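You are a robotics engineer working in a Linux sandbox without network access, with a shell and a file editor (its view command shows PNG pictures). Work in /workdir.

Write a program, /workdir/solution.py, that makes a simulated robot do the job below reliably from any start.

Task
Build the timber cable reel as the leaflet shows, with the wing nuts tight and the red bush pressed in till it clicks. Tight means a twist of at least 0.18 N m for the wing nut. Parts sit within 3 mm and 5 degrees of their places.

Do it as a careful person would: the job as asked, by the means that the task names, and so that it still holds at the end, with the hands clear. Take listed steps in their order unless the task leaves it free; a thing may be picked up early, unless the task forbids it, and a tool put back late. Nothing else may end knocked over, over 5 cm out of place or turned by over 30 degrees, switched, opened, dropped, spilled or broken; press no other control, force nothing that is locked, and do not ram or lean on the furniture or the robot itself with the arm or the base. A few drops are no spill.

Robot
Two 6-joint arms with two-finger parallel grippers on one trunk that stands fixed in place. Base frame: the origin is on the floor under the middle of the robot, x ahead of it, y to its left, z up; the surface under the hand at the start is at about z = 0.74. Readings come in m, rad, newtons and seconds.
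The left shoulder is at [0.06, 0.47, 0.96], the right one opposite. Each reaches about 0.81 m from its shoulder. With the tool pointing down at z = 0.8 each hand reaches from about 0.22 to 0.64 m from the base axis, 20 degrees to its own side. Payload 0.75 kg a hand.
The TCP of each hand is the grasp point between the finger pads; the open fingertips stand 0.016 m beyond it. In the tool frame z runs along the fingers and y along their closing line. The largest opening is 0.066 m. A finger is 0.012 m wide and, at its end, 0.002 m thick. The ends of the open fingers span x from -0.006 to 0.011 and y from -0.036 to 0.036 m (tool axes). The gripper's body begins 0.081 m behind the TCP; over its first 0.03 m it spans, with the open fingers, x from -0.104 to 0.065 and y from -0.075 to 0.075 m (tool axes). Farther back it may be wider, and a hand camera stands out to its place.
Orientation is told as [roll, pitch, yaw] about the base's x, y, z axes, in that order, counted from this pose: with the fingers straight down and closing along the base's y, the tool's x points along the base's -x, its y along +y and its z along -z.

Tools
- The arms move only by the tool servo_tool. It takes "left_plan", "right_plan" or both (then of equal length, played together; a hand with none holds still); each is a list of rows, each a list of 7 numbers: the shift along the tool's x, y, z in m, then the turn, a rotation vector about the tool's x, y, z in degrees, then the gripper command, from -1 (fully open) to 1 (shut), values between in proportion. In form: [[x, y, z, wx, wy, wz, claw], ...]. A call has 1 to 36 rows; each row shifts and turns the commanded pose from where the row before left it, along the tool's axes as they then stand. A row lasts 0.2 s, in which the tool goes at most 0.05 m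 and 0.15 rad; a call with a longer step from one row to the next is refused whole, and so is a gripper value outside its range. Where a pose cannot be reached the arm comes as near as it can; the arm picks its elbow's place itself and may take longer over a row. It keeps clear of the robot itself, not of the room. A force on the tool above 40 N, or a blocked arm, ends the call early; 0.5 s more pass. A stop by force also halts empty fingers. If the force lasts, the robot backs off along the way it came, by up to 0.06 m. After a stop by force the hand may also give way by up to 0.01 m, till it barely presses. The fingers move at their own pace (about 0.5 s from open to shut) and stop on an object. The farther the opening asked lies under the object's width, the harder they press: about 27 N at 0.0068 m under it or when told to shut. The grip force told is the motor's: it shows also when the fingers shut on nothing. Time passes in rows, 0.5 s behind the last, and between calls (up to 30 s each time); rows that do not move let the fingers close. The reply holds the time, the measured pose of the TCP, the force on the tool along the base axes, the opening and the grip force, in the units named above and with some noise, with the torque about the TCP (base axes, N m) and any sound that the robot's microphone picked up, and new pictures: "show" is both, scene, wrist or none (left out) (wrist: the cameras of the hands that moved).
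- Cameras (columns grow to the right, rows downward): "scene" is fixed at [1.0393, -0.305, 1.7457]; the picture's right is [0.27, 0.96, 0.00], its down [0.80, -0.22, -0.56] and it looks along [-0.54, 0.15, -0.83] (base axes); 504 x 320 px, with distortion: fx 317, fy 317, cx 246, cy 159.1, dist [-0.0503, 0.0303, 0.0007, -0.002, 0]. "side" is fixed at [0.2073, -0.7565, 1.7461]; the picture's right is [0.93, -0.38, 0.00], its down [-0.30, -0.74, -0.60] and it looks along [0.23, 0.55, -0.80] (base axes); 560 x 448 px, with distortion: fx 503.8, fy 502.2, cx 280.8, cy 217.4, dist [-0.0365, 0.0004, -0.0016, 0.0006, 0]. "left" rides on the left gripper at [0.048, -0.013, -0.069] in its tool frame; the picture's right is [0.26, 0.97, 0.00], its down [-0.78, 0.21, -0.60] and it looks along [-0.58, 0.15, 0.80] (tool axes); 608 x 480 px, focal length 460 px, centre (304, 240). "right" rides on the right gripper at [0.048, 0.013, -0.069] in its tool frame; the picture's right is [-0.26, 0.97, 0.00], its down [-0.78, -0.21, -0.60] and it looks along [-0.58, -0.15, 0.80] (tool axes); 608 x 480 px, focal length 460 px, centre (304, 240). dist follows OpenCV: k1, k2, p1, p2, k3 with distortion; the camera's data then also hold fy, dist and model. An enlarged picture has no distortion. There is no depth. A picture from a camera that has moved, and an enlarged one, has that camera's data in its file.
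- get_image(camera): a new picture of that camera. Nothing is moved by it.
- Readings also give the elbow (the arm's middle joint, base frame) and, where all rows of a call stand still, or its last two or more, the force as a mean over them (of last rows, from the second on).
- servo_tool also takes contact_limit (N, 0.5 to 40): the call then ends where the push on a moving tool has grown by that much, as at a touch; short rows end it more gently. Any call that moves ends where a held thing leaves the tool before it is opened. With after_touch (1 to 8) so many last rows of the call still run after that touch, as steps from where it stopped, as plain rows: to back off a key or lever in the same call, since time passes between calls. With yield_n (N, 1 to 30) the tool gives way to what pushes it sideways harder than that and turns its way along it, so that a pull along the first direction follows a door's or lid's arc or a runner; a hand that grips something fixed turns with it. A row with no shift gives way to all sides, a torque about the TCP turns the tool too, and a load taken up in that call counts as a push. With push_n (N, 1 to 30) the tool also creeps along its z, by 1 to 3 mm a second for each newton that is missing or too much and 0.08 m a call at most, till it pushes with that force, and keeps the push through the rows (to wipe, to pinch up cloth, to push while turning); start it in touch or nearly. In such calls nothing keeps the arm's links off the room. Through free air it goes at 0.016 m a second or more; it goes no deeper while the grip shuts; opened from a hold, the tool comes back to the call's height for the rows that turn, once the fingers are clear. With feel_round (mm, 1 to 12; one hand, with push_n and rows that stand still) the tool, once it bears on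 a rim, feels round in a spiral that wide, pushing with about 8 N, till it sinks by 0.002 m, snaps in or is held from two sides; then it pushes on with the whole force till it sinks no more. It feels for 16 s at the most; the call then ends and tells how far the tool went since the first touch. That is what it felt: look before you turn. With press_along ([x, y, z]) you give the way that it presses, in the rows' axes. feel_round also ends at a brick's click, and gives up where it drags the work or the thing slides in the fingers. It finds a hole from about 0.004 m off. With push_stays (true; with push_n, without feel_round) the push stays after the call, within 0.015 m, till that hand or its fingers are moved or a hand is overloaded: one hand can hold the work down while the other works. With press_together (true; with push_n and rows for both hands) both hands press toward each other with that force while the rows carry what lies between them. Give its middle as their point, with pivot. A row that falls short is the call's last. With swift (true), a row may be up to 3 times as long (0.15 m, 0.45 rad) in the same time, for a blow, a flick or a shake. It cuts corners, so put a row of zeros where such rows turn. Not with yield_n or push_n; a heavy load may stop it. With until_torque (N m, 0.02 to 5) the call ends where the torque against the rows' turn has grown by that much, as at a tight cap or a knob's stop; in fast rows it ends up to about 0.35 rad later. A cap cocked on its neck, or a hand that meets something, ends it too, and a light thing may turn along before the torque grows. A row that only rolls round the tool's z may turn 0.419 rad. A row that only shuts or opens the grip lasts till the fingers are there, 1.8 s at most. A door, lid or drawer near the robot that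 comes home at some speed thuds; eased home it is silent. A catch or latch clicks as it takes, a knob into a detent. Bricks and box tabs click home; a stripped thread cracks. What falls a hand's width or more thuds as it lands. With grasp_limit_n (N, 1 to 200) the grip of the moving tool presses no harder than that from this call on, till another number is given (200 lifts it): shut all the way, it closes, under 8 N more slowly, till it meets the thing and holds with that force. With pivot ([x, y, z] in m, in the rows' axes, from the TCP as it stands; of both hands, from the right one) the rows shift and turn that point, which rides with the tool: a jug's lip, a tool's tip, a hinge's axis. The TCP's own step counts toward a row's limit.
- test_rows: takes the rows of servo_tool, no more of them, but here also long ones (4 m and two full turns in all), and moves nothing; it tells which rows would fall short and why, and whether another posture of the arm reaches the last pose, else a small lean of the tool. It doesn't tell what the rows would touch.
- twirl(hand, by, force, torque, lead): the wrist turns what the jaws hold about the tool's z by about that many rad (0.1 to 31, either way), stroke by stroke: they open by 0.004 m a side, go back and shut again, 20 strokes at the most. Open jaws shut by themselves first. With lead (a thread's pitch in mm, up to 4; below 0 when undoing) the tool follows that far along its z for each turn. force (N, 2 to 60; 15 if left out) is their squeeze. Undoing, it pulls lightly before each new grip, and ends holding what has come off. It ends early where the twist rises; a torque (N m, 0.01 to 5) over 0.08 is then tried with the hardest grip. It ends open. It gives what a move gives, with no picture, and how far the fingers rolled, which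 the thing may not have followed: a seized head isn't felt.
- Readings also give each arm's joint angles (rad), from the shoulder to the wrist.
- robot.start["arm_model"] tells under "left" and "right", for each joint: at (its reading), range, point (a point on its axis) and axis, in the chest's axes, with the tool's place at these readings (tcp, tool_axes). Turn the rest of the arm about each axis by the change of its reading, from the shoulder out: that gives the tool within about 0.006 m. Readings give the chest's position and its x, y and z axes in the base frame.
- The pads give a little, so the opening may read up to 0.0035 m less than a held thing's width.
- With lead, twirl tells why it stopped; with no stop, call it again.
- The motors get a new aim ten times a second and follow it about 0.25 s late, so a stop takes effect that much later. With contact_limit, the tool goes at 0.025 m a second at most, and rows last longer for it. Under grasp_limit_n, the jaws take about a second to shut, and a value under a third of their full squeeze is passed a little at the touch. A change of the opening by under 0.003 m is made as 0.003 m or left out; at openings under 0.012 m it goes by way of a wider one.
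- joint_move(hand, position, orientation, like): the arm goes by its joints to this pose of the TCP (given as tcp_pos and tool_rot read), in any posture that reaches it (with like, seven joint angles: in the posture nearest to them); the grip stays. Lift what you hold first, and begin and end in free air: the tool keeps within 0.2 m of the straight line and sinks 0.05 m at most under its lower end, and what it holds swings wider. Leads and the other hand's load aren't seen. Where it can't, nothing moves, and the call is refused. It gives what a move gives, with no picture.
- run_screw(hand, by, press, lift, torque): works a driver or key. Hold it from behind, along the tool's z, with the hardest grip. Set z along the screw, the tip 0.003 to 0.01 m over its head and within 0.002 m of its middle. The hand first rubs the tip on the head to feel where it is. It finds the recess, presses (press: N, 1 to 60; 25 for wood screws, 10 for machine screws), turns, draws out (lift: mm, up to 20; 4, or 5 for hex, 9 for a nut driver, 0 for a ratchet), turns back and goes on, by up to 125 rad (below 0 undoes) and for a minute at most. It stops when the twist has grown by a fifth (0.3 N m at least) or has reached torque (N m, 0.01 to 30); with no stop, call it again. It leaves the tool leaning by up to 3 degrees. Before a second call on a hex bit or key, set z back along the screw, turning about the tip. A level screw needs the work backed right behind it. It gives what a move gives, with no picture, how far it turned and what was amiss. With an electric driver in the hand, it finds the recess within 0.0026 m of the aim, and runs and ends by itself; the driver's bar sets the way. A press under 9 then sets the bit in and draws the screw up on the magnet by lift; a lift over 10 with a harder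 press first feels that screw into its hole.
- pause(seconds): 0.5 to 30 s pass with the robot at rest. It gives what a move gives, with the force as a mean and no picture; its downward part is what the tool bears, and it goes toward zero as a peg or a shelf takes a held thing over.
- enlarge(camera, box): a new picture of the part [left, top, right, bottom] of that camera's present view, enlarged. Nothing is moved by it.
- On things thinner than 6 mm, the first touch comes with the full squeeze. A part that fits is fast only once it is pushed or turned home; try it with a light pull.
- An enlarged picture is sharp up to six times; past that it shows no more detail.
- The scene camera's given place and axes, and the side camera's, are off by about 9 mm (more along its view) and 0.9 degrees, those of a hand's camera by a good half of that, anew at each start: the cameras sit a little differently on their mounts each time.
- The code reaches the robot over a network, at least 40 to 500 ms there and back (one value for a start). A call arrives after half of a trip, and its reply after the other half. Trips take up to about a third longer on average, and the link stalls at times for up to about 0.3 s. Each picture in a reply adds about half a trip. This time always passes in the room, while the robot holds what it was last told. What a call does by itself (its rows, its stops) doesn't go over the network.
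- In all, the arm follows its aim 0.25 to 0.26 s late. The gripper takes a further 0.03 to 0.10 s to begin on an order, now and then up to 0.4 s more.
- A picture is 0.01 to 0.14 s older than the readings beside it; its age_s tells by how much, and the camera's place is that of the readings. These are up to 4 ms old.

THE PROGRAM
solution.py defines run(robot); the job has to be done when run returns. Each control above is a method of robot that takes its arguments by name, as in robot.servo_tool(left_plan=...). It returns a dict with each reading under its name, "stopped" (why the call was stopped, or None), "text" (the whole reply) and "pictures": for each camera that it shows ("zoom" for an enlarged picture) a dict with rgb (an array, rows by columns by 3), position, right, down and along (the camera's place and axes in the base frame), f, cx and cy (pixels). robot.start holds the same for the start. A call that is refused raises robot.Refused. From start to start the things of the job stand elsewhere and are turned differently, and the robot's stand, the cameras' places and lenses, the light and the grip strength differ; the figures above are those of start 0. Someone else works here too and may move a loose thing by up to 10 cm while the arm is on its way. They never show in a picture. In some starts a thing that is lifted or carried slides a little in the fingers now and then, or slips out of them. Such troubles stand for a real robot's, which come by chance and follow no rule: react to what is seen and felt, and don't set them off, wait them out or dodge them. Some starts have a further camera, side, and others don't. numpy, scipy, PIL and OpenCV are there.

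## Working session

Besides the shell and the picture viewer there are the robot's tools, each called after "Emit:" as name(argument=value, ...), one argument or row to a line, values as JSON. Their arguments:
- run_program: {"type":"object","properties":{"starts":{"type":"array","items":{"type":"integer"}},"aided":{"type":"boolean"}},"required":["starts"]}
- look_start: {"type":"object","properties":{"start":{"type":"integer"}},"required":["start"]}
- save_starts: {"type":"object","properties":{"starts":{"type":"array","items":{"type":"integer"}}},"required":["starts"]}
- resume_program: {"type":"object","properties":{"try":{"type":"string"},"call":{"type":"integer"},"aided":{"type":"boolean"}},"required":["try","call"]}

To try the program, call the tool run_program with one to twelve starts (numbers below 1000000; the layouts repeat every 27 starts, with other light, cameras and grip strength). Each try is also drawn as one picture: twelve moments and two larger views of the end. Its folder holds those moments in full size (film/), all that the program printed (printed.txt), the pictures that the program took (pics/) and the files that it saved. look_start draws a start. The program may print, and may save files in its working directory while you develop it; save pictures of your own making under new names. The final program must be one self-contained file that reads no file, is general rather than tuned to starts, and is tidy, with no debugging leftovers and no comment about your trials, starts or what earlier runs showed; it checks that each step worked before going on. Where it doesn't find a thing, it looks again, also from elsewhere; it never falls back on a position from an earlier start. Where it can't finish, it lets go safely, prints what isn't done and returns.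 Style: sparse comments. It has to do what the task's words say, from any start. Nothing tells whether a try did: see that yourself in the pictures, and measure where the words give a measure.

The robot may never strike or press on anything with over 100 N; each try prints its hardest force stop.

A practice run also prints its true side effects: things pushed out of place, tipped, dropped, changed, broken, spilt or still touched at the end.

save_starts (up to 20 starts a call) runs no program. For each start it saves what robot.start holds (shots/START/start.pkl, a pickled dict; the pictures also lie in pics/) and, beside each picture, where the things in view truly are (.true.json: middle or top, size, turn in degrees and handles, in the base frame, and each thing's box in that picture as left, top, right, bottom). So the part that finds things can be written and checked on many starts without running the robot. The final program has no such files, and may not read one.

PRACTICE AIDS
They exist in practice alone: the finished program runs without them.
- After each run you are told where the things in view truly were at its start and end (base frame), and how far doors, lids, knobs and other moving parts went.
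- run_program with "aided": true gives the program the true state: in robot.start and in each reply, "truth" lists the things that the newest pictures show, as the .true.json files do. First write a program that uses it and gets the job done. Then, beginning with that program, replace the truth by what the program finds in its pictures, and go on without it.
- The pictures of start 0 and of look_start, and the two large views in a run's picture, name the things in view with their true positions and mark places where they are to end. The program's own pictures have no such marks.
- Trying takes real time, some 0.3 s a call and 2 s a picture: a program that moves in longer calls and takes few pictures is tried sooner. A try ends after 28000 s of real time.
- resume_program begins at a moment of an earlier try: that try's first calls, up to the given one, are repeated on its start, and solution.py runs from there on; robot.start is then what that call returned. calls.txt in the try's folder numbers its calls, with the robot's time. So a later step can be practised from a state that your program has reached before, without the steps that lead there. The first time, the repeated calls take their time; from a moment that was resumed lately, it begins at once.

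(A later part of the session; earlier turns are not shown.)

```bash
cd /workdir && cat src/g_hands.py
```

```text
# ---------------------------------------------------------------- handling

BACK = pose((0, 0, -45 * MM))
TURNS = np.arange(0, 360, 15) * DEG
UPPER_SEAT = flat(0, 0, DECK - PLY)
DECK_SHAPE = upper_flange().shape
for rod in RODS:
    rod_end(DECK_SHAPE, rod, PLY + 4 * MM, ROD_TOP - DECK + PLY)


class Lost(Trouble):
    """A part is not where it was thought to be."""

    def __init__(self, part, place):
        super().__init__('the %s was lost from sight' % part.kind.name)
        self.part, self.place = part, place


class Moved(Trouble):
    """The reel is not where it was thought to be."""

    def __init__(self):
        super().__init__('the reel was lost from sight')


class Workplace:
    """What stands on the bench, and the moves of the hands among it."""

    def __init__(self, robot):
        self.robot = robot
        self.right, self.left = self.arms = [Arm(robot, 'right'), Arm(robot, 'left')]
        self.bench, self.top, self.reel = Bench(), None, None
        self.ground = np.where(CELLS[..., 0] < 0.62, 0.16, 0.36).astype(np.float32)
        self.loose, self.built, self.views = [], [], []
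        self.misses = 0

    @property
    def decked(self):
        return any(kind is UPPER for kind, _ in self.built)

    def things(self, without=None):
        loose = [(part.kind.shape, part.T) for part in self.loose if part is not without and part is not self.right.part]
        return loose + [(kind.shape, self.reel @ seat) for kind, seat in self.built]

    def heights(self, without=None):
        reel = [] if self.reel is None else [(LOWER, self.reel)]
        return np.maximum(self.ground, paint(reel + self.things(without)))

    def final_heights(self, without=None):
        """The heights once the upper flange is on."""
        things = [(part.kind.shape, part.T) for part in self.loose if part is not without and part.kind in SMALL]
        return np.maximum(self.ground, paint(things + [(DECK_SHAPE, self.reel @ UPPER_SEAT)]))

    def access(self, arm, room, T, opening):
        """What it costs the arm to work at T; infinite where it cannot."""
        q = arm.solve(T, -0.035)
        if q is None:
            return np.inf
        cost = (np.arccos(np.clip(-T[2, 2], -1, 1)) ** 2 + 3 * max(0.55 - q[4], 0) + max(abs(q[3]) - 1.2, 0)
                + 0.02 * q[5] ** 2 + 4 * max(abs(q[5]) - 2.4, 0) + 3 * max(2.05 - arm.rest - q[2], 0)
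                + 30 * max(q[1] + 0.1 - arm.limits[1, 1], 0) + room.cost(T, opening))
        if cost == np.inf or any(arm.solve(U, -0.035) is None for U in (T @ BACK, moved(T, Z * 0.035))):
            return np.inf
        if any(meets_trunk(arm.chain(q)[0] @ back, opening, 4 * MM) for back in (np.eye(4), BACK)):
            return np.inf
        return cost if room.cost(T @ BACK, opening) < np.inf else np.inf

    def route(self, arm, goal, margin):
        """Joint readings that take the hand, and what it holds, over everything to the goal; or None."""
        room, start, end = Room(self.heights(arm.part)), arm.tool, arm.solve(goal, -0.06)
        cargo = np.zeros((1, 3)) if arm.part is None else put(arm.held, arm.part.kind.skin)
        opening = max(arm.width, arm.opening)

        def clearance(q, margin):
            T = arm.true(q)
            return room.over(np.vstack(hand_at(T, opening) + (put(T, cargo),)), margin)

        for height in [] if end is None else min(start[2, 3], goal[2, 3]) + np.arange(0, 0.33, 0.025):
            with contextlib.suppress(Trouble):
                up, down = arm.rise(start, height), arm.rise(goal, height)
                middle = arm.across(up[-1] if up else arm.q, down[-1] if down else end)
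                drawn_in = [(q, min(clearance(foot, 2), 0)) for foot, path in ((arm.q, up), (end, down)) for q in path
                            if norm((at(arm.true(q)) - at(arm.true(foot)))[:2]) > 5 * MM]
                if all(clearance(q, margin) > 0.8 * margin * MM for q in [up[-1] if up else arm.q] + middle):
                    if all(clearance(q, 2) > least for q, least in drawn_in) and not any(
                            meets_trunk(arm.chain(q)[0], opening, margin * MM / 2) for q in middle[:-1]):
                        return up + middle + down[-2::-1] + [end] * bool(down)

    def go(self, arm, goal, beside=False, **options):
        if not beside:
            self.park(self.left if arm is self.right else self.right)
        for _ in range(2):
            path = self.route(arm, goal, 20) or self.route(arm, goal, 10)
            if path is None:
                raise Trouble('the %s hand finds no free way' % arm.side)
            if arm.follow(path, **options):
                return
            self.check_hold(arm)
            if arm.reply['stopped']:
                break
        raise Trouble('the %s arm was stopped on its way' % arm.side)

    def park(self, arm):
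        if not arm.parked:
            self.go(arm, pose((0.2, -0.62 * arm.mirror, 1.03), downward(0.0)), beside=True)
            arm.parked = True

    def view_of(self, arm, target, distance, turn=0.0, lean=-0.3, **options):
        """A picture of the target from about that far above it, or None if the arm cannot get one."""
        room, choices = Room(self.heights(arm.part) + 0.03), []
        for yaw, pitch in itertools.product((0, 0.5, -0.5, 1.1, -1.1), np.arange(-0.4, 0.9, 0.2)):
            T = arm.viewpoint(target, downward(bearing(target - arm.base) + turn + yaw, pitch), distance, 150)
            if arm.solve(T, 0.03) is not None and room.cost(T, OPENING) == 0:
                choices.append((abs(yaw) * 0.4 + abs(pitch - lean), T))
        if not choices:
            return None
        arm.opening = OPENING if arm.part is None else 0
        self.go(arm, min(choices, key=first)[1], rest=1, show='wrist', **options)
        return arm.look()

    def see(self, view, part, reach=10 * MM):
        """The part's pose as this picture has it, or None."""
        kind, others = part.kind, self.things(part)
        guess = best_pose([view], kind.shape, part.variants(), square(reach, max(1.2 * MM, reach / 10)), 3, others)[1]
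        guess = best_pose([view], kind.shape, [guess], square(reach / 8, reach / 24), 2, others)[1]
        tilt = 0.008 if part.rest is kind.rests[0] else 0.1
        spread = [5 * MM, 5 * MM, 5 * MM, tilt, tilt, 0.01 if kind.is_round and tilt < 0.01 else 0.15]
        towards = unit(view.eye - part.middle)
        fits = [Fit([view], kind.shape, moved(guess, towards * d * MM), spread, (9, 5, 3, 2), others, pivot=kind.middle)
                for d in (0, -5, 5)]
        fit = max(fits, key=lambda fit: fit.share)
        log('  see', kind.name, round(fit.share, 2), fit.seen, gap(fit.T, part.T) * 1e3)
        snap('see', view, [(kind.shape, fit.T)], others)
        if fit.share > 0.5 and fit.seen > 25:
            return ranged(fit.T, part.T, kind.grasps[0].contact, view.eye, np.array([1, 1, 1.2 * MM]))

    def see_reel(self, view, held=(), reach=6 * MM):
        """The reel's pose as this picture has it, or None."""
        shape, seat = (DECK_SHAPE, UPPER_SEAT) if self.decked else (LOWER, np.eye(4))
        others = [thing for thing in self.things(view.arm.part) if thing[0] is not UPPER.shape or not self.decked]
        others += list(held)
        guess = best_pose([view], shape, [self.reel @ seat], square(reach, max(1.5 * MM, reach / 12)), 3, others)[1]
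        fits = [Fit([view], shape, T, [4 * MM, 4 * MM, 3 * MM, 0.006, 0.006, 0.03], (8, 5, 3, 2), others, pivot=Z * PLY)
                for T in (guess, self.reel @ seat)]
        fit = max(fits, key=lambda fit: fit.share)
        log('  reel', round(fit.share, 2), fit.seen, gap(fit.T, self.reel @ seat) * 1e3)
        snap('reel', view, [(shape, fit.T)] + list(held), others)
        unmoved = fit.seen > 40 and norm(at(fit.T) - at(self.reel @ seat)) < 3 * MM
        return fit.T @ inv(seat) if fit.share > (0.55 if unmoved else 0.68) and fit.seen > 15 else None

    def see_held(self, arm, view):
        """Finds how the part lies in the fingers: as it was taken, slid down or turned."""
        self.check_hold(arm)
        kind, contact, axes = arm.part.kind, arm.grasp.contact, view.tool[:3, :3]
        shape, known, closing = kind.close_up, view.tool @ arm.held, axes[:, 1]
        down, expected = unit(np.cross(closing, np.cross(closing, Z))), max(len(view.edges(shape, known)[0]), 16)
        spread = np.array([2 * MM, 0.8 * MM, 3 * MM, 0.012, 0.012, 0.015])
        spread[3::2] += 0.1 * np.abs(arm.held[::2, 2]) * (kind is NUT)

        def best_fit(starts, play):
            fits = [Fit([view], shape, T, spread + np.eye(6)[4] * play, (12, 7, 4, 2.5), axes=axes, pivot=contact, blunt=2)
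                    for T in starts]
            return max(((fit.share * min(1.2 * fit.seen / expected, 1), fit.T) for fit in fits), key=first)

        slides = np.array([down * s + axes[:, 0] * x for s in np.arange(0, 20, 1.5) for x in (-1.5, 0, 1.5)]) * MM
        straight = best_fit([known, best_pose([view], shape, [known], slides, 4)[1]], 0)
        turns = [nudge(known @ pose(contact), np.r_[0, 0, 0, closing * a * DEG]) @ pose(-contact)
                 for a in np.r_[-24:-4:4, -4:4:2, 4:25:4]]
        turns = [best_pose([view], shape, [T], square(15 * MM, 1.5 * MM) @ axes[:, [0, 2, 1]].T, 4) for T in turns]
        turned = best_fit([T for _, T in [straight] + sorted(turns, key=first)[-3:]], 0.03)
        score, found = turned if turned[0] > straight[0] + (0.16 if kind is not NUT else 0.08) else straight
        slid = (put(found, contact) - put(known, contact)) @ down
        prior, upright = moved(known, down * slid * (slid > 3 * MM)), abs(gap(found, known)[3:] @ closing) < 0.075
        if upright:
            found = Fit([view], shape, found, spread, (5, 3), axes=axes, prior=prior, pivot=contact, blunt=6).T
        found = ranged(found, prior, contact, view.eye, np.array([1.5, 1, 2.5]) * MM, axes)
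        log('  held', [round(straight[0], 2), round(turned[0], 2)], expected, gap(inv(view.tool) @ found @ pose(contact), arm.held @ pose(contact)) * 1e3)
        snap('held', view, [(shape, found)], (), arm)
        if score > (0.4 if upright else 0.58):
            arm.held = inv(view.tool) @ found
        return kind.shape, view.tool @ arm.held

    def check_hold(self, arm):
        if arm.part is not None and not -5 * MM < arm.width - arm.grasp.width < 2 * MM:
            part, place = arm.part, at(arm.tool)
            log('  width', arm.width)
            if arm.width > 2 * MM:
                raise Trouble('the %s sits badly in the fingers' % part.kind.name)
            arm.part, arm.load = None, 0.0
            raise Lost(part, place)

    def hold_on(self, part, seen, grasp):
        """The tool's pose for that grasp, and whether the fingertips then stand on the part's support."""
        resting = part.seated(seen, part.support)
        rolled = rotvec(seen[:3, :3] @ resting[:3, :3].T)
        goal = nudge(seen @ pose(grasp.contact), np.r_[0, 0, 0, -0.4 * rolled]) @ pose(-grasp.contact) @ grasp.T
        tips = put(goal, np.vstack(fingers(FINGER, grasp.opening)))
        lowest = tips[tips[:, 2].argmin()]
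        floor = BENCH + self.heights(part)[cell_of(lowest)] + put(seen, part.kind.middle)[2] - part.middle[2]
        return moved(goal, Z * max(floor - lowest[2], 0)), lowest[2] < floor + 1.5 * MM

    def pick(self, arm, part, grasp):
        kind = part.kind
        log('pick', arm.side, kind.name, at(part.T) * 1e3, 'tilt', round(grasp.tilt / DEG), 'q', arm.solve(part.T @ grasp.T))
        part.failed.append(grasp)
        arm.opening = grasp.opening
        self.go(arm, part.T @ grasp.T @ BACK, rest=1, show='wrist')
        seen = self.see(arm.look(), part)
        seen = self.see(arm.look(), part, 25 * MM) if seen is None else seen
        if seen is None:
            raise Lost(part, part.middle)
        goal, flush = self.hold_on(part, seen, grasp)
        part.T = part.seated(seen, part.support)
        arm.glide(goal @ pose((0, 0, -10 * MM)), 0.018)
        arm.settle(goal @ pose((0, 0, -10 * MM)), within=1.3 * MM, upright=3 * MM, tries=3)
        if flush:
            arm.touch_down(goal)
        else:
            arm.glide(goal, 0.01)
            arm.settle(goal, within=1.3 * MM, upright=min(1.2 * MM + kind.radius / 40, 2.5 * MM), tries=4)
        miss = gap(arm.tool, goal)
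        if norm(miss[:3]) > 5 * MM:
            raise Trouble('the fingers do not get round the %s' % kind.name)
        arm.opening = 0
        arm.send([np.zeros(6)] * 2)
        contact = put(inv(arm.tool) @ seen, grasp.contact) * (1, 0, 1)
        R = (inv(arm.tool) @ seen)[:3, :3]
        R = R if kind is NUT else swing(R @ grasp.T[:3, 1], Y) @ R
        arm.part, arm.grasp, arm.held = part, grasp, pose(contact - R @ grasp.contact, R)
        log('  grip', round(arm.width * 1e3, 1), arm.reply[arm.side + '_grasp_force'], miss * 1e3)
        if not -grasp.give - 0.3 * MM * (len(part.failed) - 1) < arm.width - grasp.width < 1.7 * MM:
            arm.part = None
            raise Trouble('the fingers missed the %s' % kind.name)
        lifted = arm.raised(arm.tool, arm.tool[2, 3] + 0.03)
        arm.load = kind.weight
        arm.glide(lifted, 0.012)
        self.check_hold(arm)

    def let_go(self, arm, room=6 * MM):
        """Opens the fingers and draws them back; gives the pose that the part had."""
        T, start = arm.tool @ arm.held, arm.tool
        arm.grip(min(arm.grasp.width + 2 * room, OPENING))
        arm.part, arm.load = None, 0.0
        arm.glide(arm.raised(start @ BACK, 0), 0.015)
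        return T

    def resting(self, arm, room, goal):
        """The tool's pose that rests the held part at the goal, raised where the fingertips reach lower."""
        tool = goal @ inv(arm.held)
        return moved(tool, Z * np.clip(-room.over(hand_at(tool, arm.grasp.opening)[0], 2), 0, 5 * MM))

    def set_down(self, arm, goal, rest):
        part, room = arm.part, Room(self.heights(arm.part))
        log('set', arm.side, at(goal) * 1e3, 'q', arm.solve(goal @ inv(arm.held)))
        self.go(arm, arm.raised(moved(goal @ inv(arm.held), Z * 0.03), 0), rest=1, show='wrist')
        self.see_held(arm, arm.look())
        tool = self.resting(arm, room, goal)
        if room.over(np.vstack(hand_at(tool, arm.width)), 2) < -2 * MM:
            raise Trouble('the %s has turned in the fingers' % part.kind.name)
        arm.glide(moved(tool, Z * 7 * MM), 0.015)
        arm.settle(moved(tool, Z * 7 * MM), within=3 * MM, upright=3 * MM, tries=2)
        arm.touch_down(tool)
        self.check_hold(arm)
        part.rest, part.failed = rest, []
        part.T = part.seated(self.let_go(arm), (goal @ inv(rest.T))[2, 3])

    def spots(self, part, arms, taken=None, count=16):
        """Free places for the part within reach of those arms, with their costs."""
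        heights, radius = self.heights(part), part.rest.extent if part.kind is not TUBE else 0.013
        if part.kind in SMALL and taken is None:
            heights = np.maximum(heights, self.final_heights(part))
        allowed = self.top & (True if taken is None else ~taken)
        on_board = allowed & (np.abs(heights - BOARD_TOP) < 0.5 * MM) & (part.kind in SMALL)
        free, levels = np.maximum(depth_in(allowed & (heights == 0)), depth_in(on_board)), on_board * BOARD_TOP
        cost = 25 * np.maximum(radius + 0.035 - free, 0) + 6 * np.maximum(0.1 - depth_in(heights < 0.06), 0)
        cost[free < radius + 0.008] = np.inf
        if self.decked and part.kind in (WASHER, NUT):
            deck = (np.abs(distance_to(at(self.reel)) - 0.099) < CELL) & (grown(heights, 0.028) < DECK + 3 * MM)
            cost[deck], levels[deck] = 0, DECK
        rank = cost + 8 * np.maximum(0.28 - CELLS[..., 0], 0)
        for arm in arms:
            span = distance_to(arm.base)
            rank += (10 if arm is self.right else 5) * np.maximum(span - 0.5, 0) + 5 * np.maximum(0.4 - span, 0)
            rank[span > 0.75] = np.inf
        found = []
        while len(found) < count and rank.min() < np.inf:
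            best = np.unravel_index(rank.argmin(), rank.shape)
            found.append((float(cost[best] + rank[best]) / 2, np.r_[CELLS[best], BENCH + levels[best]]))
            rank[distance_to(CELLS[best]) < 0.03] = np.inf
        return found

    def takes(self, arm, room, part, grasps):
        costs = [(self.access(arm, room, part.T @ grasp.T, grasp.opening) + grasp.cost + 2 * part.failed.count(grasp), grasp)
                 for grasp in grasps]
        return sorted((pair for pair in costs if pair[0] < np.inf), key=first)

    def best_move(self, arm, room, part, grasps, goals, leaning=1.65, opening=None, onward=None):
        """The cost, grasp and goal of the easiest way to take the part to one of the (cost, pose) goals."""
        choices, later = [], {}
        for cost, grasp in self.takes(arm, room, part, grasps):
            for k, (more, goal) in enumerate(goals):
                tilt = np.arccos(np.clip(-goal[2, :3] @ grasp.T[:3, 2], -1, 1))
                choices += [(cost + more + tilt ** 2, cost + more, grasp, goal, k)] * bool(tilt < leaning)
        best = np.inf, None, None
        for least, cost, grasp, goal, k in sorted(choices, key=first)[:8000]:
            if least > best[0] - 0.25 or len(later) > 24 and best[0] < 6:
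                break
            if least + later.get(k, 0) < best[0]:
                cost += self.access(arm, room, goal @ grasp.T, opening or grasp.opening)
                if cost < best[0] and onward and k not in later:
                    later[k] = onward(goal)
                if cost + later.get(k, 0) < best[0]:
                    best = cost + later.get(k, 0), grasp, goal
        return best

    def plan_shift(self, part, use=None, taken=None):
        """The best way to move the part off the taken cells, or else to where its use costs least."""
        kind, room, plans = part.kind, Room(self.heights(part)), []
        steep = [grasp for grasp in kind.grasps if grasp.tilt < 1.1]

        def onward(rest, goal):
            there = Part(kind, goal, rest)
            if rest is part.rest and norm(there.middle - part.middle) < 0.02 and norm(gap(goal, part.T)[3:]) < 0.5:
                return np.inf
            cost = use(room, there)[0] if use and rest is kind.rests[0] else np.inf
            if cost < 3:
                return 0.8 * cost
            arms = [self.right] if rest is kind.rests[0] and taken is None else self.arms
            again = min([cost for arm in arms for cost, _ in self.takes(arm, room, there, steep)] + [np.inf])
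            return 0.8 * min(cost, again + (3 + part.hops) * bool(use and rest is kind.rests[0]))

        for arm in self.arms:
            if norm((part.middle - arm.base)[:2]) < 0.8:
                spots = self.spots(part, {arm, self.right} if taken is None else {arm}, taken)
                for rest in {kind.rests[0], part.rest}:
                    extra = (rest is not kind.rests[0]) * (2.5 + part.hops) + 0.6 * (arm is self.left)
                    goals = [(cost + extra, flat(*spot, yaw) @ rest.T) for cost, spot in spots for yaw in TURNS]
                    cost, grasp, goal = self.best_move(arm, room, part, kind.grasps, goals,
                                                       onward=functools.partial(onward, rest))
                    plans += [(cost, arm, grasp, goal, rest)] * bool(cost < np.inf)
        log('shift', part.kind.name, [(plan[1].side, round(float(plan[0]), 2)) for plan in plans])
        return min(plans, key=first)[1:] if plans else None

    def shift(self, part, use=None, taken=None):
        """Moves the part to a better place. False if there is no way to."""
        plan = self.plan_shift(part, use, taken)
        if plan:
            arm, grasp, goal, rest = plan
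            self.pick(arm, part, grasp)
            self.set_down(arm, goal, rest)
            part.hops += 1
        return bool(plan)

    def free_hemmed_in(self):
        """Moves a small part that the finished reel would make hard to get at. False if there is none."""
        def effort(part, heights):
            room = Room(heights)
            return min([cost for arm in self.arms for cost, _ in self.takes(arm, room, part, part.kind.grasps)] + [9])

        for part in self.loose:
            if part.kind in SMALL and part.hops + len(part.failed) < 2:
                later = effort(part, self.final_heights(part))
                if later > 2.2 and effort(part, self.heights(part)) < later - 1 and self.shift(part):
                    return True
        return False
```

```bash
cd /workdir && cat src/h_survey.py
```

```text
# ---------------------------------------------------------------- getting ready

LOOKOUTS = [(0.52, 0.22), (0.44, 0.16), (0.24, 0.16), (0.2, 0.34), (0.28, 0.4), (0.44, 0.4), (0.48, 0.58), (0.36, 0.58)]
AS_LAID_OUT = {TUBE: (0, 0), STAVE: (0, 6), UPPER: (0, 0), WASHER: (0, 16), NUT: (1, 3), BUSH: (0, 0)}
WITHIN_REACH = 0.478


class Site(Workplace):
    """Finds the parts and brings the lower flange within the right arm's reach."""

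    def lookouts(self, arm):
        return [np.array([x, -y * arm.mirror, BENCH]) for x, y in LOOKOUTS]

    def reel_guesses(self):
        for arm in self.arms:
            self.park(arm)
        cameras = [name for name in ('scene', 'side') if name in self.robot.start['pictures']]
        views = [View(self.robot.get_image(camera=name)['pictures'][name]) for name in cameras]
        yield from sorted((disc for view in views for disc in wooden_discs(view)), key=lambda disc: -disc[0])
        for arm in self.arms:
            for target in self.lookouts(arm):
                view = self.view_of(arm, target, 0.45)
                yield from wooden_discs(view) if view else []

    def first_sight(self):
        for _, guess in self.reel_guesses():
            view = self.view_of(self.right, at(guess), 0.38)
            fit = view and rough_lower(view, guess, 0.08)
            log('first sight', at(guess), fit and fit.share)
            if fit and fit.share > 0.62 and fit.seen > 150:
                return view, fit.T
        raise Trouble('the lower flange was not found')

    def calibrate(self, attempt):
        calibration = Calibration(self.arms, None)
        calibration.add(*self.first_sight())
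        for arm in self.arms:
            views = [view for view in calibration.sightings if view.arm is arm]
            for seed, count in enumerate((8, 4, 0)):
                if not count:
                    raise Trouble('the sightings of the lower flange do not agree')
                for q in calibration.stations(arm, Room(self.ground), count, seed + 3 * attempt):
                    self.go(arm, arm.true(q), rest=1, show='wrist')
                    views.append(arm.look())
                    fit = rough_lower(views[-1], calibration.flange, 0.06)
                    log('  station', round(fit.share, 2), fit.seen, gap(fit.T, calibration.flange) * 1e3)
                    views[-1].shed()
                    if fit.share > 0.65 and fit.seen > 150:
                        calibration.add(views[-1], fit.T)
                        calibration.solve()
                calibration.add_fingers(views)
                calibration.solve()
                arm.doubt = 13
                calibration.revise(views)
                calibration.solve()
                misses = calibration.misses([arm])
                log('calibrated', arm.side, len(misses), np.linalg.norm(misses, axis=-1), arm.error * 1e3, at(calibration.flange) * 1e3)
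                if sum(norm(miss) < 6 for miss in misses) >= max(7, 0.75 * len(misses)):
                    break
            self.views += views + self.overview(arm)
        self.reel = calibration.flange

    def overview(self, arm, turn=0.0, distance=0.42):
        views = [view for view in (self.view_of(arm, target, distance, turn) for target in self.lookouts(arm)) if view]
        for view in views:
            view.wide = True
        return views

    def placed(self, kind):
        return [part for part in self.loose if part.kind is kind]

    def missing(self, kind):
        return kind.count - len(self.placed(kind)) - sum(other is kind for other, _ in self.built)

    def is_new(self, part):
        known = [other.middle for other in self.placed(part.kind)]
        known += [put(self.reel @ seat, kind.middle) for kind, seat in self.built if kind is part.kind]
        return all(norm((part.middle - middle)[:2]) > min(part.kind.radius, 0.02) for middle in known)

    def enter(self, parts):
        """Takes up those of the found parts that are not yet known."""
        for part in parts:
            log('  found', part.kind.name, round(part.score, 2), part.middle * 1e3, part.kind.rests.index(part.rest), self.is_new(part))
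            if self.is_new(part) and part.score > 0.36 and self.missing(part.kind) > 0:
                self.loose.append(part)

    def survey(self):
        for attempt in range(3):
            try:
                self.views = []
                self.calibrate(attempt)
                break
            except Trouble:
                if attempt == 2:
                    raise
        for view in self.views:
            view.refresh()
        for arm in self.arms:
            self.bench.learn_tint([view for view in self.views if view.arm is arm and not view.wide], self.reel)
        views = [view for view in self.views if view.wide]
        for attempt in range(3):
            for kind, (rest, support) in AS_LAID_OUT.items():
                if self.missing(kind):
                    self.enter(find_parts(views, kind, [kind.rests[rest]], [BENCH + support * MM]))
            if attempt == 2 or not any(self.missing(kind) for kind in KINDS):
                break
            views = [view for view in self.views if not view.wide]
            if attempt:
                views = self.overview(self.left, 0.9, 0.36) + self.overview(self.right, -0.9, 0.36)
                self.views += views
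        while self.views:
            self.bench.add(self.views.pop())
        self.map_ground()

    def map_ground(self):
        """Places the stave rack and the washer board by what stands on them, and the leaflet."""
        staves, washers = (np.array([part.middle for part in self.placed(kind)]) for kind in (STAVE, WASHER))
        if len(staves) < 5 or len(washers) < 2:
            raise Trouble('the staves and washers were not found')
        yaw = np.angle(np.sum([np.exp(2j * yaw_of(part.T)) for part in self.placed(STAVE)]) * -1) / 2
        spread = staves @ rot(Z * yaw)
        rack = flat(*(rot(Z * yaw) @ (spread.min(0) + spread.max(0)) / 2)[:2], BENCH, yaw)
        offset = np.median(put(inv(rack), washers)[:, 0])
        holders = paint([(RACK, rack), (BOARD, rack @ flat(offset, 0, 0, np.pi * (offset > 0)))])
        self.top = self.bench.top(np.maximum(holders, paint([(LOWER, self.reel)] + self.things())) > 0)
        self.ground = np.maximum(holders, self.bench.leaflet(self.top))
        for part in self.placed(NUT):
            under = np.median(holders[cell_of(put(part.T, NUT.skin))])
            part.T = part.seated(part.T, BENCH + min(under, 8 * MM))
        log('rack', at(rack) * 1e3, yaw / DEG, offset)

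    def sweep(self, target):
        """The cells that the lower flange passes on its way to the target."""
        start, way = at(self.reel)[:2], (target - at(self.reel))[:2]
        share = np.clip((CELLS - start) @ way / (way @ way + 1e-9), 0, 1)
        return np.linalg.norm(CELLS - start - share[..., None] * way, axis=2) < RIM_RADIUS + 0.02

    def building_site(self):
        """The best place for the lower flange: near the right arm, with room left to hand parts over."""
        here, small = at(self.reel), [part for part in self.loose if part.kind is not UPPER]
        fixed = np.maximum(self.ground, paint([(UPPER.shape, part.T) for part in self.placed(UPPER)])) > 0
        clear, inside = depth_in(~fixed), depth_in(self.top)
        free = depth_in(self.top & ~fixed & (paint(self.things()) == 0))
        handover = (12 * np.maximum(distance_to(self.right.base) - 0.5, 0) + 25 * np.maximum(0.06 - free, 0)
                    + 5 * np.maximum(distance_to(self.left.base) - 0.5, 0) + 9 * (free < 0.04))
        places, handover = CELLS[::3, ::3][handover[::3, ::3] < 4], handover[::3, ::3][handover[::3, ::3] < 4]
        choices = []
        for span, turn in itertools.product(np.arange(0.42, 0.475, 0.01), np.arange(-0.5, 0.5, 0.015)):
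            target = self.right.base * (1, 1, 0) + span * heading(bearing(here - self.right.base) + turn) + Z * BENCH
            path = here + np.linspace(0, 1, 30)[:, None] * (target - here)
            room = clear[cell_of(path)]
            if inside[cell_of(target)] > 0.1 and room.min() > min(room[0] - 3 * MM, 0.128):
                blockers = sum(np.linalg.norm(path - part.middle, axis=1).min() < 0.165 for part in small if part.kind is not STAVE)
                passing = np.min(handover[np.linalg.norm(places - target[:2], axis=1) > 0.175], initial=4)
                cost = (3 * norm(target - here) + 0.3 * blockers + passing + 15 * max(span - 0.455, 0)
                        + 30 * max(0.145 - room[-1], 0) + 30 * max(0.125 - inside[cell_of(target)], 0))
                choices.append((cost, target))
        if not choices:
            raise Trouble('there is no room for the reel within reach')
        log('site', *min(choices, key=first))
        return min(choices, key=first)[1]

    def bring_near(self):
        """One step toward the building site: a part out of the way, or a pull on the flange."""
        target = self.building_site()
        swept = self.sweep(target)
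        for part in self.loose:
            if part.kind not in (UPPER, STAVE) and swept[cell_of(put(part.T, part.kind.skin))].any():
                if self.ground[cell_of(part.middle)] == 0 and self.shift(part, taken=grown(swept.astype(np.uint8), 0.02) > 0):
                    return
        self.drag(target)

    def drag(self, target):
        arm, room, way = self.right, Room(self.heights()), target - at(self.reel)
        choices = []
        for rod, turn, pitch in itertools.product(RODS, (0, 0.8, -0.8), (0, 0.25, 0.5, 0.75)):
            R = downward(bearing(at(self.reel) - arm.base) + turn, pitch)
            T = pose(put(self.reel, rod + Z * (ROD_TOP - 0.022)) - R @ (PAD, 0, TIP - 6 * MM), R)
            cost = self.access(arm, room, T, 0.034) + self.access(arm, Room(self.ground), moved(T, way), 0.034)
            choices.append((cost - 2 * unit(self.reel[:3, :3] @ rod) @ unit(way), inv(self.reel) @ T))
        cost, hold = min(choices, key=first)
        if cost == np.inf:
            raise Trouble('no rod of the lower flange is within reach')
        arm.opening = 0.034
        self.go(arm, self.reel @ hold @ BACK, rest=1, show='wrist')
        goal = self.sight_reel(arm.look()) @ hold
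        if norm(target - at(self.reel) - way) < 0.01:
            arm.glide(goal, 0.015)
            arm.settle(goal, within=1.5 * MM, upright=4 * MM, tries=3)
            arm.opening = 0
            arm.send([np.zeros(6)] * 2)
            log('drag', way * 1e3, arm.width)
            if 3 * MM < arm.width < 11 * MM:
                start = arm.tool
                arm.glide(moved(start, way), 0.008)
                self.reel = moved(self.reel, (at(arm.tool) - at(start)) * (1, 1, 0))
            arm.grip(0.034)
            arm.glide(arm.raised(arm.tool @ BACK, 0), 0.015)
            self.find_reel()

    def find_reel(self):
        """Looks for the reel near its last place, and takes it to have turned by the least that fits."""
        shape, seat = (DECK_SHAPE, UPPER_SEAT) if self.decked else (LOWER, np.eye(4))
        for arm, turn in itertools.product([arm for arm in self.arms if arm.part is None], (0, 0.9, -0.9)):
            view = self.view_of(arm, at(self.reel @ seat), 0.36, turn)
            if view:
                T = best_pose([in_wood(view)], OUTLINE, [self.reel @ seat], square(0.13, 5 * MM), 5)[1]
                T = Fit([view], RIM, T, [0.02, 0.02, 2 * MM, 0.01, 0.01, 0.001], (14, 8, 4, 2)).T
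                turns = [flat(T[0, 3], T[1, 3], BENCH, yaw_of(self.reel) + a) for a in np.arange(-44, 45, 2) * DEG]
                scores = [best_pose([view], shape, [U @ seat], square(2 * MM, 2 * MM), 2.5, self.on_reel(U))[0] for U in turns]
                last, self.reel = self.reel, turns[int(np.argmax(scores))]
                try:
                    return self.sight_reel(view)
                except Moved:
                    self.reel = last
        raise Moved()

    def on_reel(self, reel):
        return [(kind.shape, reel @ seat) for kind, seat in self.built if kind is not UPPER]

    def sight_reel(self, view, held=(), reach=6 * MM):
        """The reel's pose as this picture has it; it is also kept for later."""
        seen = self.see_reel(view, held, reach)
        if seen is None:
            raise Moved()
        self.reel = flat(seen[0, 3], seen[1, 3], BENCH, yaw_of(seen))
        return seen
```

```bash
cd /workdir && cat src/i_job.py
```

```text
# ---------------------------------------------------------------- building

SEATS = {TUBE: [flat(0, 0, FLOOR)],
         STAVE: [flat(0, 0, FLOOR, a) @ pose(X * 72.5 * MM) for a in np.arange(22.5, 360, 45) * DEG],
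         UPPER: [UPPER_SEAT],
         WASHER: [pose(rod + Z * DECK) for rod in RODS],
         NUT: [pose(rod + Z * (DECK + 4 * MM)) for rod in RODS],
         BUSH: [flat(0, 0, DECK + 8.5 * MM)]}

PATIENCE = 24
# How far off the aim, in mm, a part is tried after each miss.
ASIDE = np.array([(0, 0), (0, 0), (2, 0), (-1.5, 0), (0, 1), (-2.5, 0), (1.5, 0), (0, -1), (0, 0)]) * MM
FIRST_TURN, WRIST_END, LEAD = 5.0, 2.7, PITCH / (2 * np.pi)


class Job(Site):
    def empty_seats(self, kind):
        return [seat for seat in SEATS[kind]
                if not any(other is kind and norm(at(taken) - at(seat)) < 0.01 for other, taken in self.built)]

    def next_seat(self, kind):
        """The far seats first, so that the last and tightest one is nearest to the arm."""
        def way_round(seat):
            return (bearing(at(self.reel @ seat) - at(self.reel)) - bearing(self.right.base - at(self.reel)) - 0.4) % (2 * np.pi)
        return min(self.empty_seats(kind), key=way_round)

    def fetch(self, kind, seat, turns, leaning, opening=None, grasps=None):
        """Takes such a part in the right hand, for the seat under one of those turns; None if it is only brought nearer."""
        parts = sorted(self.placed(kind), key=lambda part: norm(part.middle - self.right.base) + 0.1 * len(part.failed))
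        if not parts:
            return self.search(kind)
        goals = [(0, self.reel @ seat @ flat(0, 0, 0, turn)) for turn in turns]
        grasps = [grasp for grasp in grasps or kind.grasps if grasp.tilt < leaning]
        use = functools.partial(self.best_move, self.right, grasps=grasps, goals=goals, leaning=leaning, opening=opening)
        for part in parts:
            cost, grasp, goal = use(Room(self.heights(part)), part)
            log('fetch', kind.name, round(cost, 2))
            if cost > 3 + 1.5 * part.hops and self.shift(part, use):
                return None
            if cost < np.inf:
                seat = inv(self.reel) @ goal
                self.pick(self.right, part, grasp)
                return seat
        raise Trouble('no hand can move the %s' % kind.name)

    def aim(self, seat):
        """The tool's pose that seats the held part, by a look at both the part and the reel."""
        arm = self.right
        view = arm.look()
        held = self.see_held(arm, view)
        return self.sight_reel(view, [held]) @ seat @ inv(arm.held)

    def insert(self, goal, depth, beyond=5 * MM, least=None):
        """Lines the part up over an opening that deep and lowers it in. True if it went home."""
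        arm, foot = self.right, at(self.right.held)
        entry = moved(goal, Z * (depth - 1 * MM))
        arm.line_up(entry, foot)
        level = put(entry, foot)[2]
        entered = arm.dip(foot, level - 5 * MM, 8 * MM) < level - 2.5 * MM
        left = arm.press(goal, beyond, 0.005) if entered else depth
        log('  insert', entered, gap(arm.tool @ arm.held, goal @ arm.held) * 1e3)
        self.check_hold(arm)
        if left > (least or 3.5 * MM):
            arm.glide(moved(arm.tool, Z * (depth + 6 * MM - arm.tool[2, 3] + goal[2, 3])), 0.01)
        return left <= (least or 3.5 * MM)

    def approach(self, seat, offset, aim=None):
        """Takes the held part near its seat and aims from there."""
        arm = self.right
        for last in (False, True):
            self.go(arm, moved(self.reel @ seat @ inv(arm.held), offset), rest=1, show='wrist')
            try:
                return (aim or self.aim)(seat)
            except Moved:
                if last:
                    raise
                self.find_reel()

    def lower_in(self, seat, offset, depth, aim=None, **options):
        arm = self.right
        goal = self.approach(seat, offset, aim)
        for attempt in range(3):
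            if attempt:
                arm.glide(moved(goal, offset), 0.015, rest=1, show='wrist')
                goal = (aim or self.aim)(seat)
            aside = goal[:3, :2] @ ASIDE[self.misses % len(ASIDE)] * (1, 1, 0)
            self.misses += 1
            if self.insert(moved(goal, aside), depth, **options):
                self.misses = 0
                return
        raise Trouble('the %s does not go in' % arm.part.kind.name)

    def leave(self, seat, room=6 * MM):
        arm, part = self.right, self.right.part
        self.check_hold(arm)
        self.let_go(arm, room)
        self.record(part, seat)

    def record(self, part, seat):
        """Counts the part as built, and checks that it sits in its seat."""
        arm = self.right
        self.loose.remove(part)
        self.built.append((part.kind, seat))
        arm.opening = OPENING
        arm.follow([arm.q], rest=2, show='wrist')
        self.confirm(self.built[-1], arm.look())

    def sits(self, view, entry):
        """Whether this picture shows the built part in its seat."""
        kind, seat = entry
        try:
            reel = self.sight_reel(view)
        except Moved:
            return False
        if kind is UPPER:
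            return lean_of(reel) < 0.03 and abs(reel[2, 3] - BENCH) < 3.5 * MM
        built, self.built = self.built, [other for other in self.built if other is not entry]
        seen = self.see(view, Part(kind, reel @ seat, kind.rests[0]), 2 * MM)
        self.built = built
        if seen is None:
            return False
        miss = gap(seen @ pose(kind.middle), reel @ seat @ pose(kind.middle))
        log('  sits', kind.name, miss * 1e3)
        return norm(miss[:2]) < 3 * MM and abs(miss[2]) < 3.5 * MM

    def confirm(self, entry, view):
        """Checks a built part in that picture, and if need be from other sides."""
        kind, seat = entry
        if self.sits(view, entry):
            return
        self.find_reel()
        for turn in (0, 1.2, -1.2):
            view = self.view_of(self.right, put(self.reel @ seat, kind.middle), 0.22, turn)
            if view and self.sits(view, entry):
                return
        self.built = [other for other in self.built if other is not entry]
        raise Lost(Part(kind, self.reel @ seat, kind.rests[0]), at(self.reel @ seat))

    def inspect(self, kinds):
        """Checks that the built parts of those kinds are all still in their seats."""
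        self.find_reel()
        view = self.view_of(self.right, at(self.reel) + Z * DECK, 0.26) or self.right.look()
        for entry in list(self.built):
            if entry[0] in kinds:
                self.confirm(entry, view)

    def fit_tube(self, seat):
        seat = self.fetch(TUBE, seat, TURNS, 0.6)
        if seat is not None:
            self.lower_in(seat, Z * 0.03, PLY - FLOOR)
            self.leave(seat)

    def fit_stave(self, seat):
        seat = self.fetch(STAVE, seat, [0], 0.55, 0.025)
        if seat is not None:
            self.lower_in(seat, Z * 0.022 + (self.reel @ seat)[:3, 0] * 0.014, PLY - FLOOR)
            self.leave(seat, 4 * MM)

    def aim_from_aside(self, seat):
        """Like aim, but the flange hides the reel from its own hand's camera, so the left one looks."""
        arm = self.right
        self.see_held(arm, arm.look())
        view = self.view_of(self.left, at(self.reel) + Z * 0.07, 0.36, lean=0.6, beside=True)
        if view is None:
            return self.reel @ seat @ inv(arm.held)
        held = arm.tool @ arm.held
        fit = Fit([view], UPPER.shape, held, [4 * MM, 4 * MM, 3 * MM, 0.02, 0.02, 0.02], (10, 6, 3, 2))
        reel = self.see_reel(view, [(UPPER.shape, fit.T)])
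        log('  aside', round(fit.share, 2), fit.seen, gap(fit.T, held) * 1e3)
        snap('aside', view, [(UPPER.shape, fit.T)])
        if reel is None:
            raise Moved()
        if fit.share > 0.6:
            self.reel = moved(self.reel, (at(reel @ seat) - at(fit.T) - at(self.reel) + at(held)) * (1, 1, 0))
        return self.reel @ seat @ inv(arm.held)

    def fit_upper(self, seat):
        if all(part.support < BENCH + 0.05 for part in self.placed(UPPER)):
            self.inspect([TUBE, STAVE])
        seat = self.fetch(UPPER, seat, np.arange(4) * np.pi / 2, 0.6)
        if seat is not None:
            depth = ROD_TOP - seat[2, 3]
            self.lower_in(seat, Z * (depth + 0.014), depth, self.aim_from_aside, beyond=10 * MM)
            self.leave(seat)

    def fit_washer(self, seat):
        seat = self.fetch(WASHER, seat, TURNS, 0.2)
        if seat is not None:
            self.lower_in(seat, Z * 0.04, ROD_TOP - DECK, beyond=3 * MM)
            self.leave(seat)

    def start_nut(self, seat):
        """Sets the held nut on its rod and turns it till a light pull no longer lifts it."""
        arm = self.right
        seats = [moved(seat, Z * THREAD) @ flat(0, 0, 0, turn) for turn in TURNS]
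        seat = min(seats, key=lambda seat: abs(arm.unchain(self.reel @ seat @ inv(arm.held))[5] + FIRST_TURN / 2))
        for _ in range(4):
            goal, foot = self.approach(seat, Z * 0.025), at(arm.held)
            arm.line_up(goal, foot)
            height = arm.dip(foot, put(goal, foot)[2] - 2.5 * MM, 0)
            log('  on rod', (height - put(goal, foot)[2]) * 1e3, foot * 1e3)
            arm.roll(FIRST_TURN, 0.3, until_torque=0.2)
            rep('started', arm)
            self.check_hold(arm)
            start, height = arm.q, put(arm.tool, foot)[2]
            arm.follow([arm.dipped(foot, height + 8 * MM)], bearing_on=True)
            rep('pulled', arm)
            if put(arm.tool, foot)[2] < height + 3 * MM:
                arm.follow([start], lead=0)
                return flat(*at(seat)[:2], seat[2, 3] - FIRST_TURN * LEAD, yaw_of(inv(self.reel) @ arm.tool @ arm.held))
            arm.glide(moved(arm.tool, Z * 0.015), 0.01)
        raise Trouble('the wing nut does not take the thread')

    def fit_nut(self, seat):
        if self.fetch(NUT, seat, TURNS, 0.1, grasps=BY_BARREL) is not None:
            nut = self.right.part
            nut.begun, nut.failed = self.start_nut(seat), []
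            nut.T = self.let_go(self.right)

    def by_wings(self, nut):
        """The tool's pose on the nut's wing tips that leaves the wrist the longest stroke."""
        poses = [nut.T @ flat(0, 0, 0, turn) @ BY_WINGS.T for turn in (0, np.pi)]
        return min(poses, key=lambda T: (self.right.unchain(T)[5] + WRIST_END) % (2 * np.pi))

    def wind(self, nut):
        """Runs a started nut down by its wing tips, stroke by stroke, till it is tight."""
        arm, drags = self.right, [0.06]
        seat = min(SEATS[NUT], key=lambda seat: norm(at(seat) - at(nut.begun)))
        nut.T, arm.opening = self.reel @ nut.begun, BY_WINGS.opening
        self.go(arm, self.by_wings(nut) @ BACK, rest=1, show='wrist')
        view = arm.look()
        nut.T = self.sight_reel(view) @ nut.begun
        for stroke in range(24):
            seen = self.see(view, nut, 4 * MM)
            if seen is None:
                self.doubt(nut, 'the wing nut is not seen on its rod')
            nut.T = nut.seated(seen, BENCH + max(nut.begun[2, 3], seat[2, 3]))
            goal = min((nut.T @ flat(0, 0, 0, turn) @ BY_WINGS.T for turn in (0, np.pi)), key=lambda T: norm(gap(T, arm.tool)))
            if not stroke:
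                arm.glide(goal, 0.015)
            arm.settle(goal, within=1.3 * MM, upright=1.8 * MM, tries=4)
            arm.grip(0)
            rep('shut', arm)
            start, tight = arm.q[5], False
            if abs(arm.width - BY_WINGS.width + 1.5 * MM) < 2 * MM:
                if arm.roll(WRIST_END - start, 0.2, until_torque=0.15):
                    drags.append(arm.twist)
                else:
                    tight = self.tighten(np.median(drags)) > 0.21
                rep('turned %.1f' % ((nut.begun[2, 3] - seat[2, 3]) * 1e3), arm)
            nut.T = nut.T @ flat(0, 0, (start - arm.q[5]) * LEAD, start - arm.q[5])
            nut.begun = flat(*at(seat)[:2], nut.T[2, 3] - BENCH, yaw_of(inv(self.reel) @ nut.T))
            arm.grip(BY_WINGS.opening)
            if tight:
                arm.glide(arm.raised(arm.tool @ BACK, 0), 0.015)
                return self.record(nut, flat(*at(seat), yaw_of(nut.begun)))
            arm.roll(arm.unchain(self.by_wings(nut))[5] - arm.bend(arm.q)[5] - arm.q[5], show='wrist')
            view = arm.look()
        raise Trouble('the wing nut does not come tight')

    def tighten(self, drag):
        """Turns on in small steps, till finger-tight or the fingers slip; gives the twist reached beyond the drag."""
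        arm, twists = self.right, [0.0] * 3
        width, best = arm.width, 0.0
        while len(twists) < 15 and arm.q[5] < WRIST_END + 0.1 and arm.width > width - 0.5 * MM and best < 0.275:
            arm.roll(0.04)
            twists.append(arm.twist - drag)
            best = max(best, np.mean(twists[-3:]))
        log('  tighten', drag, np.array(twists[3:]) * 100, best)
        return best

    def fit_bush(self, seat):
        seat = self.fetch(BUSH, seat, TURNS, 0.3)
        if seat is not None:
            bush, self.right.clicked = self.right.part, False
            self.lower_in(seat, Z * 0.035, SPIGOT, beyond=2 * MM, least=4.5 * MM)
            self.check_hold(self.right)
            bush.begun, bush.failed = seat, []
            bush.T = self.let_go(self.right)

    def press_home(self, bush):
        """Presses on the bush's collar with the fingertips, harder and harder till it clicks."""
        arm, room = self.right, Room(self.heights(bush))
        if not arm.clicked:
            bush.T, arm.opening = self.reel @ bush.begun, ON_COLLAR[0].opening
            grasp = min(ON_COLLAR, key=lambda grasp: self.access(arm, room, bush.T @ grasp.T, grasp.opening))
            self.go(arm, bush.T @ grasp.T @ BACK, rest=1, show='wrist')
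            view = arm.look()
            bush.T = self.sight_reel(view) @ bush.begun
            seen = self.see(view, bush, 4 * MM)
            if seen is None or norm((at(seen) - at(bush.T))[:2]) > 4 * MM:
                self.doubt(bush, 'the bush is not seen in the hub')
            goal = bush.T @ grasp.T
            arm.line_up(moved(goal, Z * 4 * MM), np.array([PAD, 0, TIP]))
            q = arm.solve(goal, -0.06)
            for beyond in np.arange(0, 39, 6) * MM:
                going = arm.follow([arm.borne_down(q, beyond)], rest=2, bearing_on=True)
                rep('press %d' % (beyond * 1e3), arm)
                if arm.clicked or not going or arm.tool[2, 3] < goal[2, 3] - 5 * MM:
                    break
            arm.follow([arm.q], lead=0)
            arm.glide(goal @ BACK, 0.015)
            if not arm.clicked:
                raise Trouble('the bush does not click')
        self.record(bush, bush.begun)

    def doubt(self, part, why):
        """Gives a half-fitted part up for lost once it has been missed a few times."""
        part.failed.append(why)
        raise Lost(part, part.middle) if len(part.failed) > 2 else Trouble(why)

    def search(self, kind, place=None):
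        """Looks for missing parts of that kind, lying in any way: first near that place, then all over."""
        levels = BENCH + np.array([0, FLOOR, PLY] + [DECK] * self.decked + [SEATS[kind][0][2, 3]] * (kind is UPPER))
        rounds = [(arm, target, turn) for turn in (0, 0.9, -0.9) for arm in self.arms for target in self.lookouts(arm)]
        if place is not None:
            arm = min(self.arms, key=lambda arm: norm(place - arm.base))
            rounds = [(arm, np.r_[place[:2], BENCH + self.heights()[cell_of(place)] / 2], turn) for turn in (0, 0.9)] + sorted(
                rounds, key=lambda look: norm(look[1] - place) + abs(look[2]))
        tried = []
        for arm, target, turn in rounds:
            view = self.view_of(arm, target, 0.38, turn)
            for part in find_parts([view], kind, kind.rests, levels, None, self.things()) if view else []:
                if self.is_new(part) and sum(norm(part.middle - middle) < 0.012 for middle in tried) < 2:
                    tried.append(part.middle)
                    self.enter(self.look_closer(part, 0.6 * (-1) ** len(tried)))
                    if not self.missing(kind):
                        return
        if not self.placed(kind):
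            raise Trouble('a %s cannot be found' % kind.name)

    def supports(self, part):
        """The levels on which the part may lie, where it is."""
        discs = [(self.reel, DECK if self.decked else PLY)] + [(other.T, PLY) for other in self.placed(UPPER)]
        heights = np.maximum(self.ground, paint([(Shape(1).bulk(cylinder(RIM_RADIUS, 0, top)), T) for T, top in discs]))
        levels = set(np.round(heights[self.top & (distance_to(part.middle) < 0.012)] / (2 * MM)) * 2)
        levels |= {RACK_FLOOR / MM} if RACK_TOP / MM in levels else set()
        levels |= {seat[2, 3] / MM for seat in self.seats_near(part, 0.025)}
        return BENCH + np.array(sorted(levels)) * MM

    def seats_near(self, part, reach):
        return [seat for seat in self.empty_seats(part.kind) if norm((at(self.reel @ seat) - part.middle)[:2]) < reach]

    def look_closer(self, rough, turn):
        """What a picture from close by shows of a part that was seen from afar."""
        kind, reach = rough.kind, rough.kind.radius + 0.03
        arms = sorted(self.arms, key=lambda arm: norm(rough.middle - arm.base))
        view = next(filter(None, (self.view_of(arm, rough.middle, 0.17 + kind.radius, turn) for arm in arms)), None)
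        window = rough.middle[:2] - reach, rough.middle[:2] + reach
        found = find_parts([view], kind, kind.rests, self.supports(rough), window, self.things()) if view else []
        log('  closer', kind.name, round(rough.score, 2), rough.middle * 1e3, self.supports(rough) * 1e3, [(round(p.score, 2), p.middle * 1e3) for p in found])
        if view: snap('closer', view, [(kind.shape, p.T) for p in found[:2]])
        found = [part for part in found if norm((part.middle - rough.middle)[:2]) < 0.02
                 and (np.abs(self.supports(part) - part.support) < 3 * MM).any()]
        for part in found:
            # What stands on a rod or has clicked home is not to be pulled at.
            if part.rest is kind.rests[0] and (kind is NUT or kind is BUSH and self.right.clicked):
                for seat in self.seats_near(part, 0.012):
                    part.begun = flat(*at(seat), yaw_of(inv(self.reel) @ part.T))
        return found[:1]

    def step(self):
        """Does the next piece of the job. False once nothing is left."""
        if self.top is None:
            self.survey()
            return True
        if not self.built and norm((at(self.reel) - self.right.base)[:2]) > WITHIN_REACH:
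            self.bring_near()
            return True
        for part in self.loose:
            if part.begun is not None:
                (self.wind if part.kind is NUT else self.press_home)(part)
                return True
        steps = self.fit_tube, self.fit_stave, self.fit_upper, self.fit_washer, self.fit_nut, self.fit_bush
        for kind, fit in zip(KINDS, steps):
            if self.empty_seats(kind):
                if kind not in (TUBE, UPPER) or not self.free_hemmed_in():
                    fit(self.next_seat(kind))
                return True
        self.inspect([UPPER, NUT, BUSH])
        return False

    def put_away(self, arm):
        """Sets down what the hand holds, at a free place."""
        part, room = arm.part, Room(self.heights(arm.part))
        goals = [(cost + (rest is not part.kind.rests[0]), flat(*spot, yaw) @ rest.T, rest)
                 for cost, spot in self.spots(part, {arm}) for yaw in TURNS for rest in {part.kind.rests[0], part.rest}]
        goals = [(cost + self.access(arm, room, self.resting(arm, room, goal), arm.grasp.opening), goal, rest)
                 for cost, goal, rest in goals]
        cost, goal, rest = min(goals, key=first, default=[np.inf] * 3)
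        if cost == np.inf:
            raise Trouble('there is no room to set the %s down' % part.kind.name)
        self.set_down(arm, goal, rest)

    def withdraw(self, arm):
        """Opens an empty hand and draws it back, if it is among things."""
        if arm.part is None and Room(self.heights()).over(np.vstack(hand_at(arm.tool, arm.width)), 10) < 0.02:
            arm.grip(min(max(arm.width + 0.012, arm.opening), OPENING))
            with contextlib.suppress(Trouble):
                arm.glide(arm.raised(arm.tool @ BACK, 0), 0.015)

    def recover(self, trouble):
        """Gets the hands clear and finds out how things stand."""
        for arm in self.arms:
            self.withdraw(arm)
        if isinstance(trouble, Lost) and trouble.part in self.loose:
            self.loose.remove(trouble.part)
        if isinstance(trouble, Moved):
            self.find_reel()
        for arm in self.arms:
            if arm.part is not None:
                self.put_away(arm)
        if isinstance(trouble, Lost):
            self.search(trouble.part.kind, trouble.place)

    def work(self):
        """Goes on till the reel is built, or till many steps in a row have brought it no further."""
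        trouble, most, idle = None, 0, 0
        while idle < PATIENCE:
            try:
                if trouble:
                    self.recover(trouble)
                    trouble = None
                if not self.step():
                    return None
            except (Trouble, self.robot.Refused) as error:
                log('TROUBLE', repr(error))
                trouble = error
            most, idle = max(most, len(self.built)), (idle + 1) * (len(self.built) <= most)
        return trouble or Trouble('no step brings the job any further')

    def finish(self):
        """Lets go of anything held and takes the hands clear."""
        for action in (self.lay_down, self.withdraw, self.park):
            for arm in self.arms:
                with contextlib.suppress(Trouble, self.robot.Refused):
                    action(arm)

    def lay_down(self, arm):
        if arm.part is not None:
            try:
                self.put_away(arm)
            finally:
                if arm.part is not None:
                    cargo = put(arm.tool @ arm.held, arm.part.kind.skin)
                    arm.touch_down(moved(arm.tool, -Z * Room(self.heights(arm.part)).over(cargo, 2)))
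                    self.let_go(arm)

    def undone(self):
        left = [(len(self.empty_seats(kind)), kind.name) for kind in KINDS]
        return ', '.join('%d x %s' % pair for pair in left if pair[0]) or 'the last check'
```

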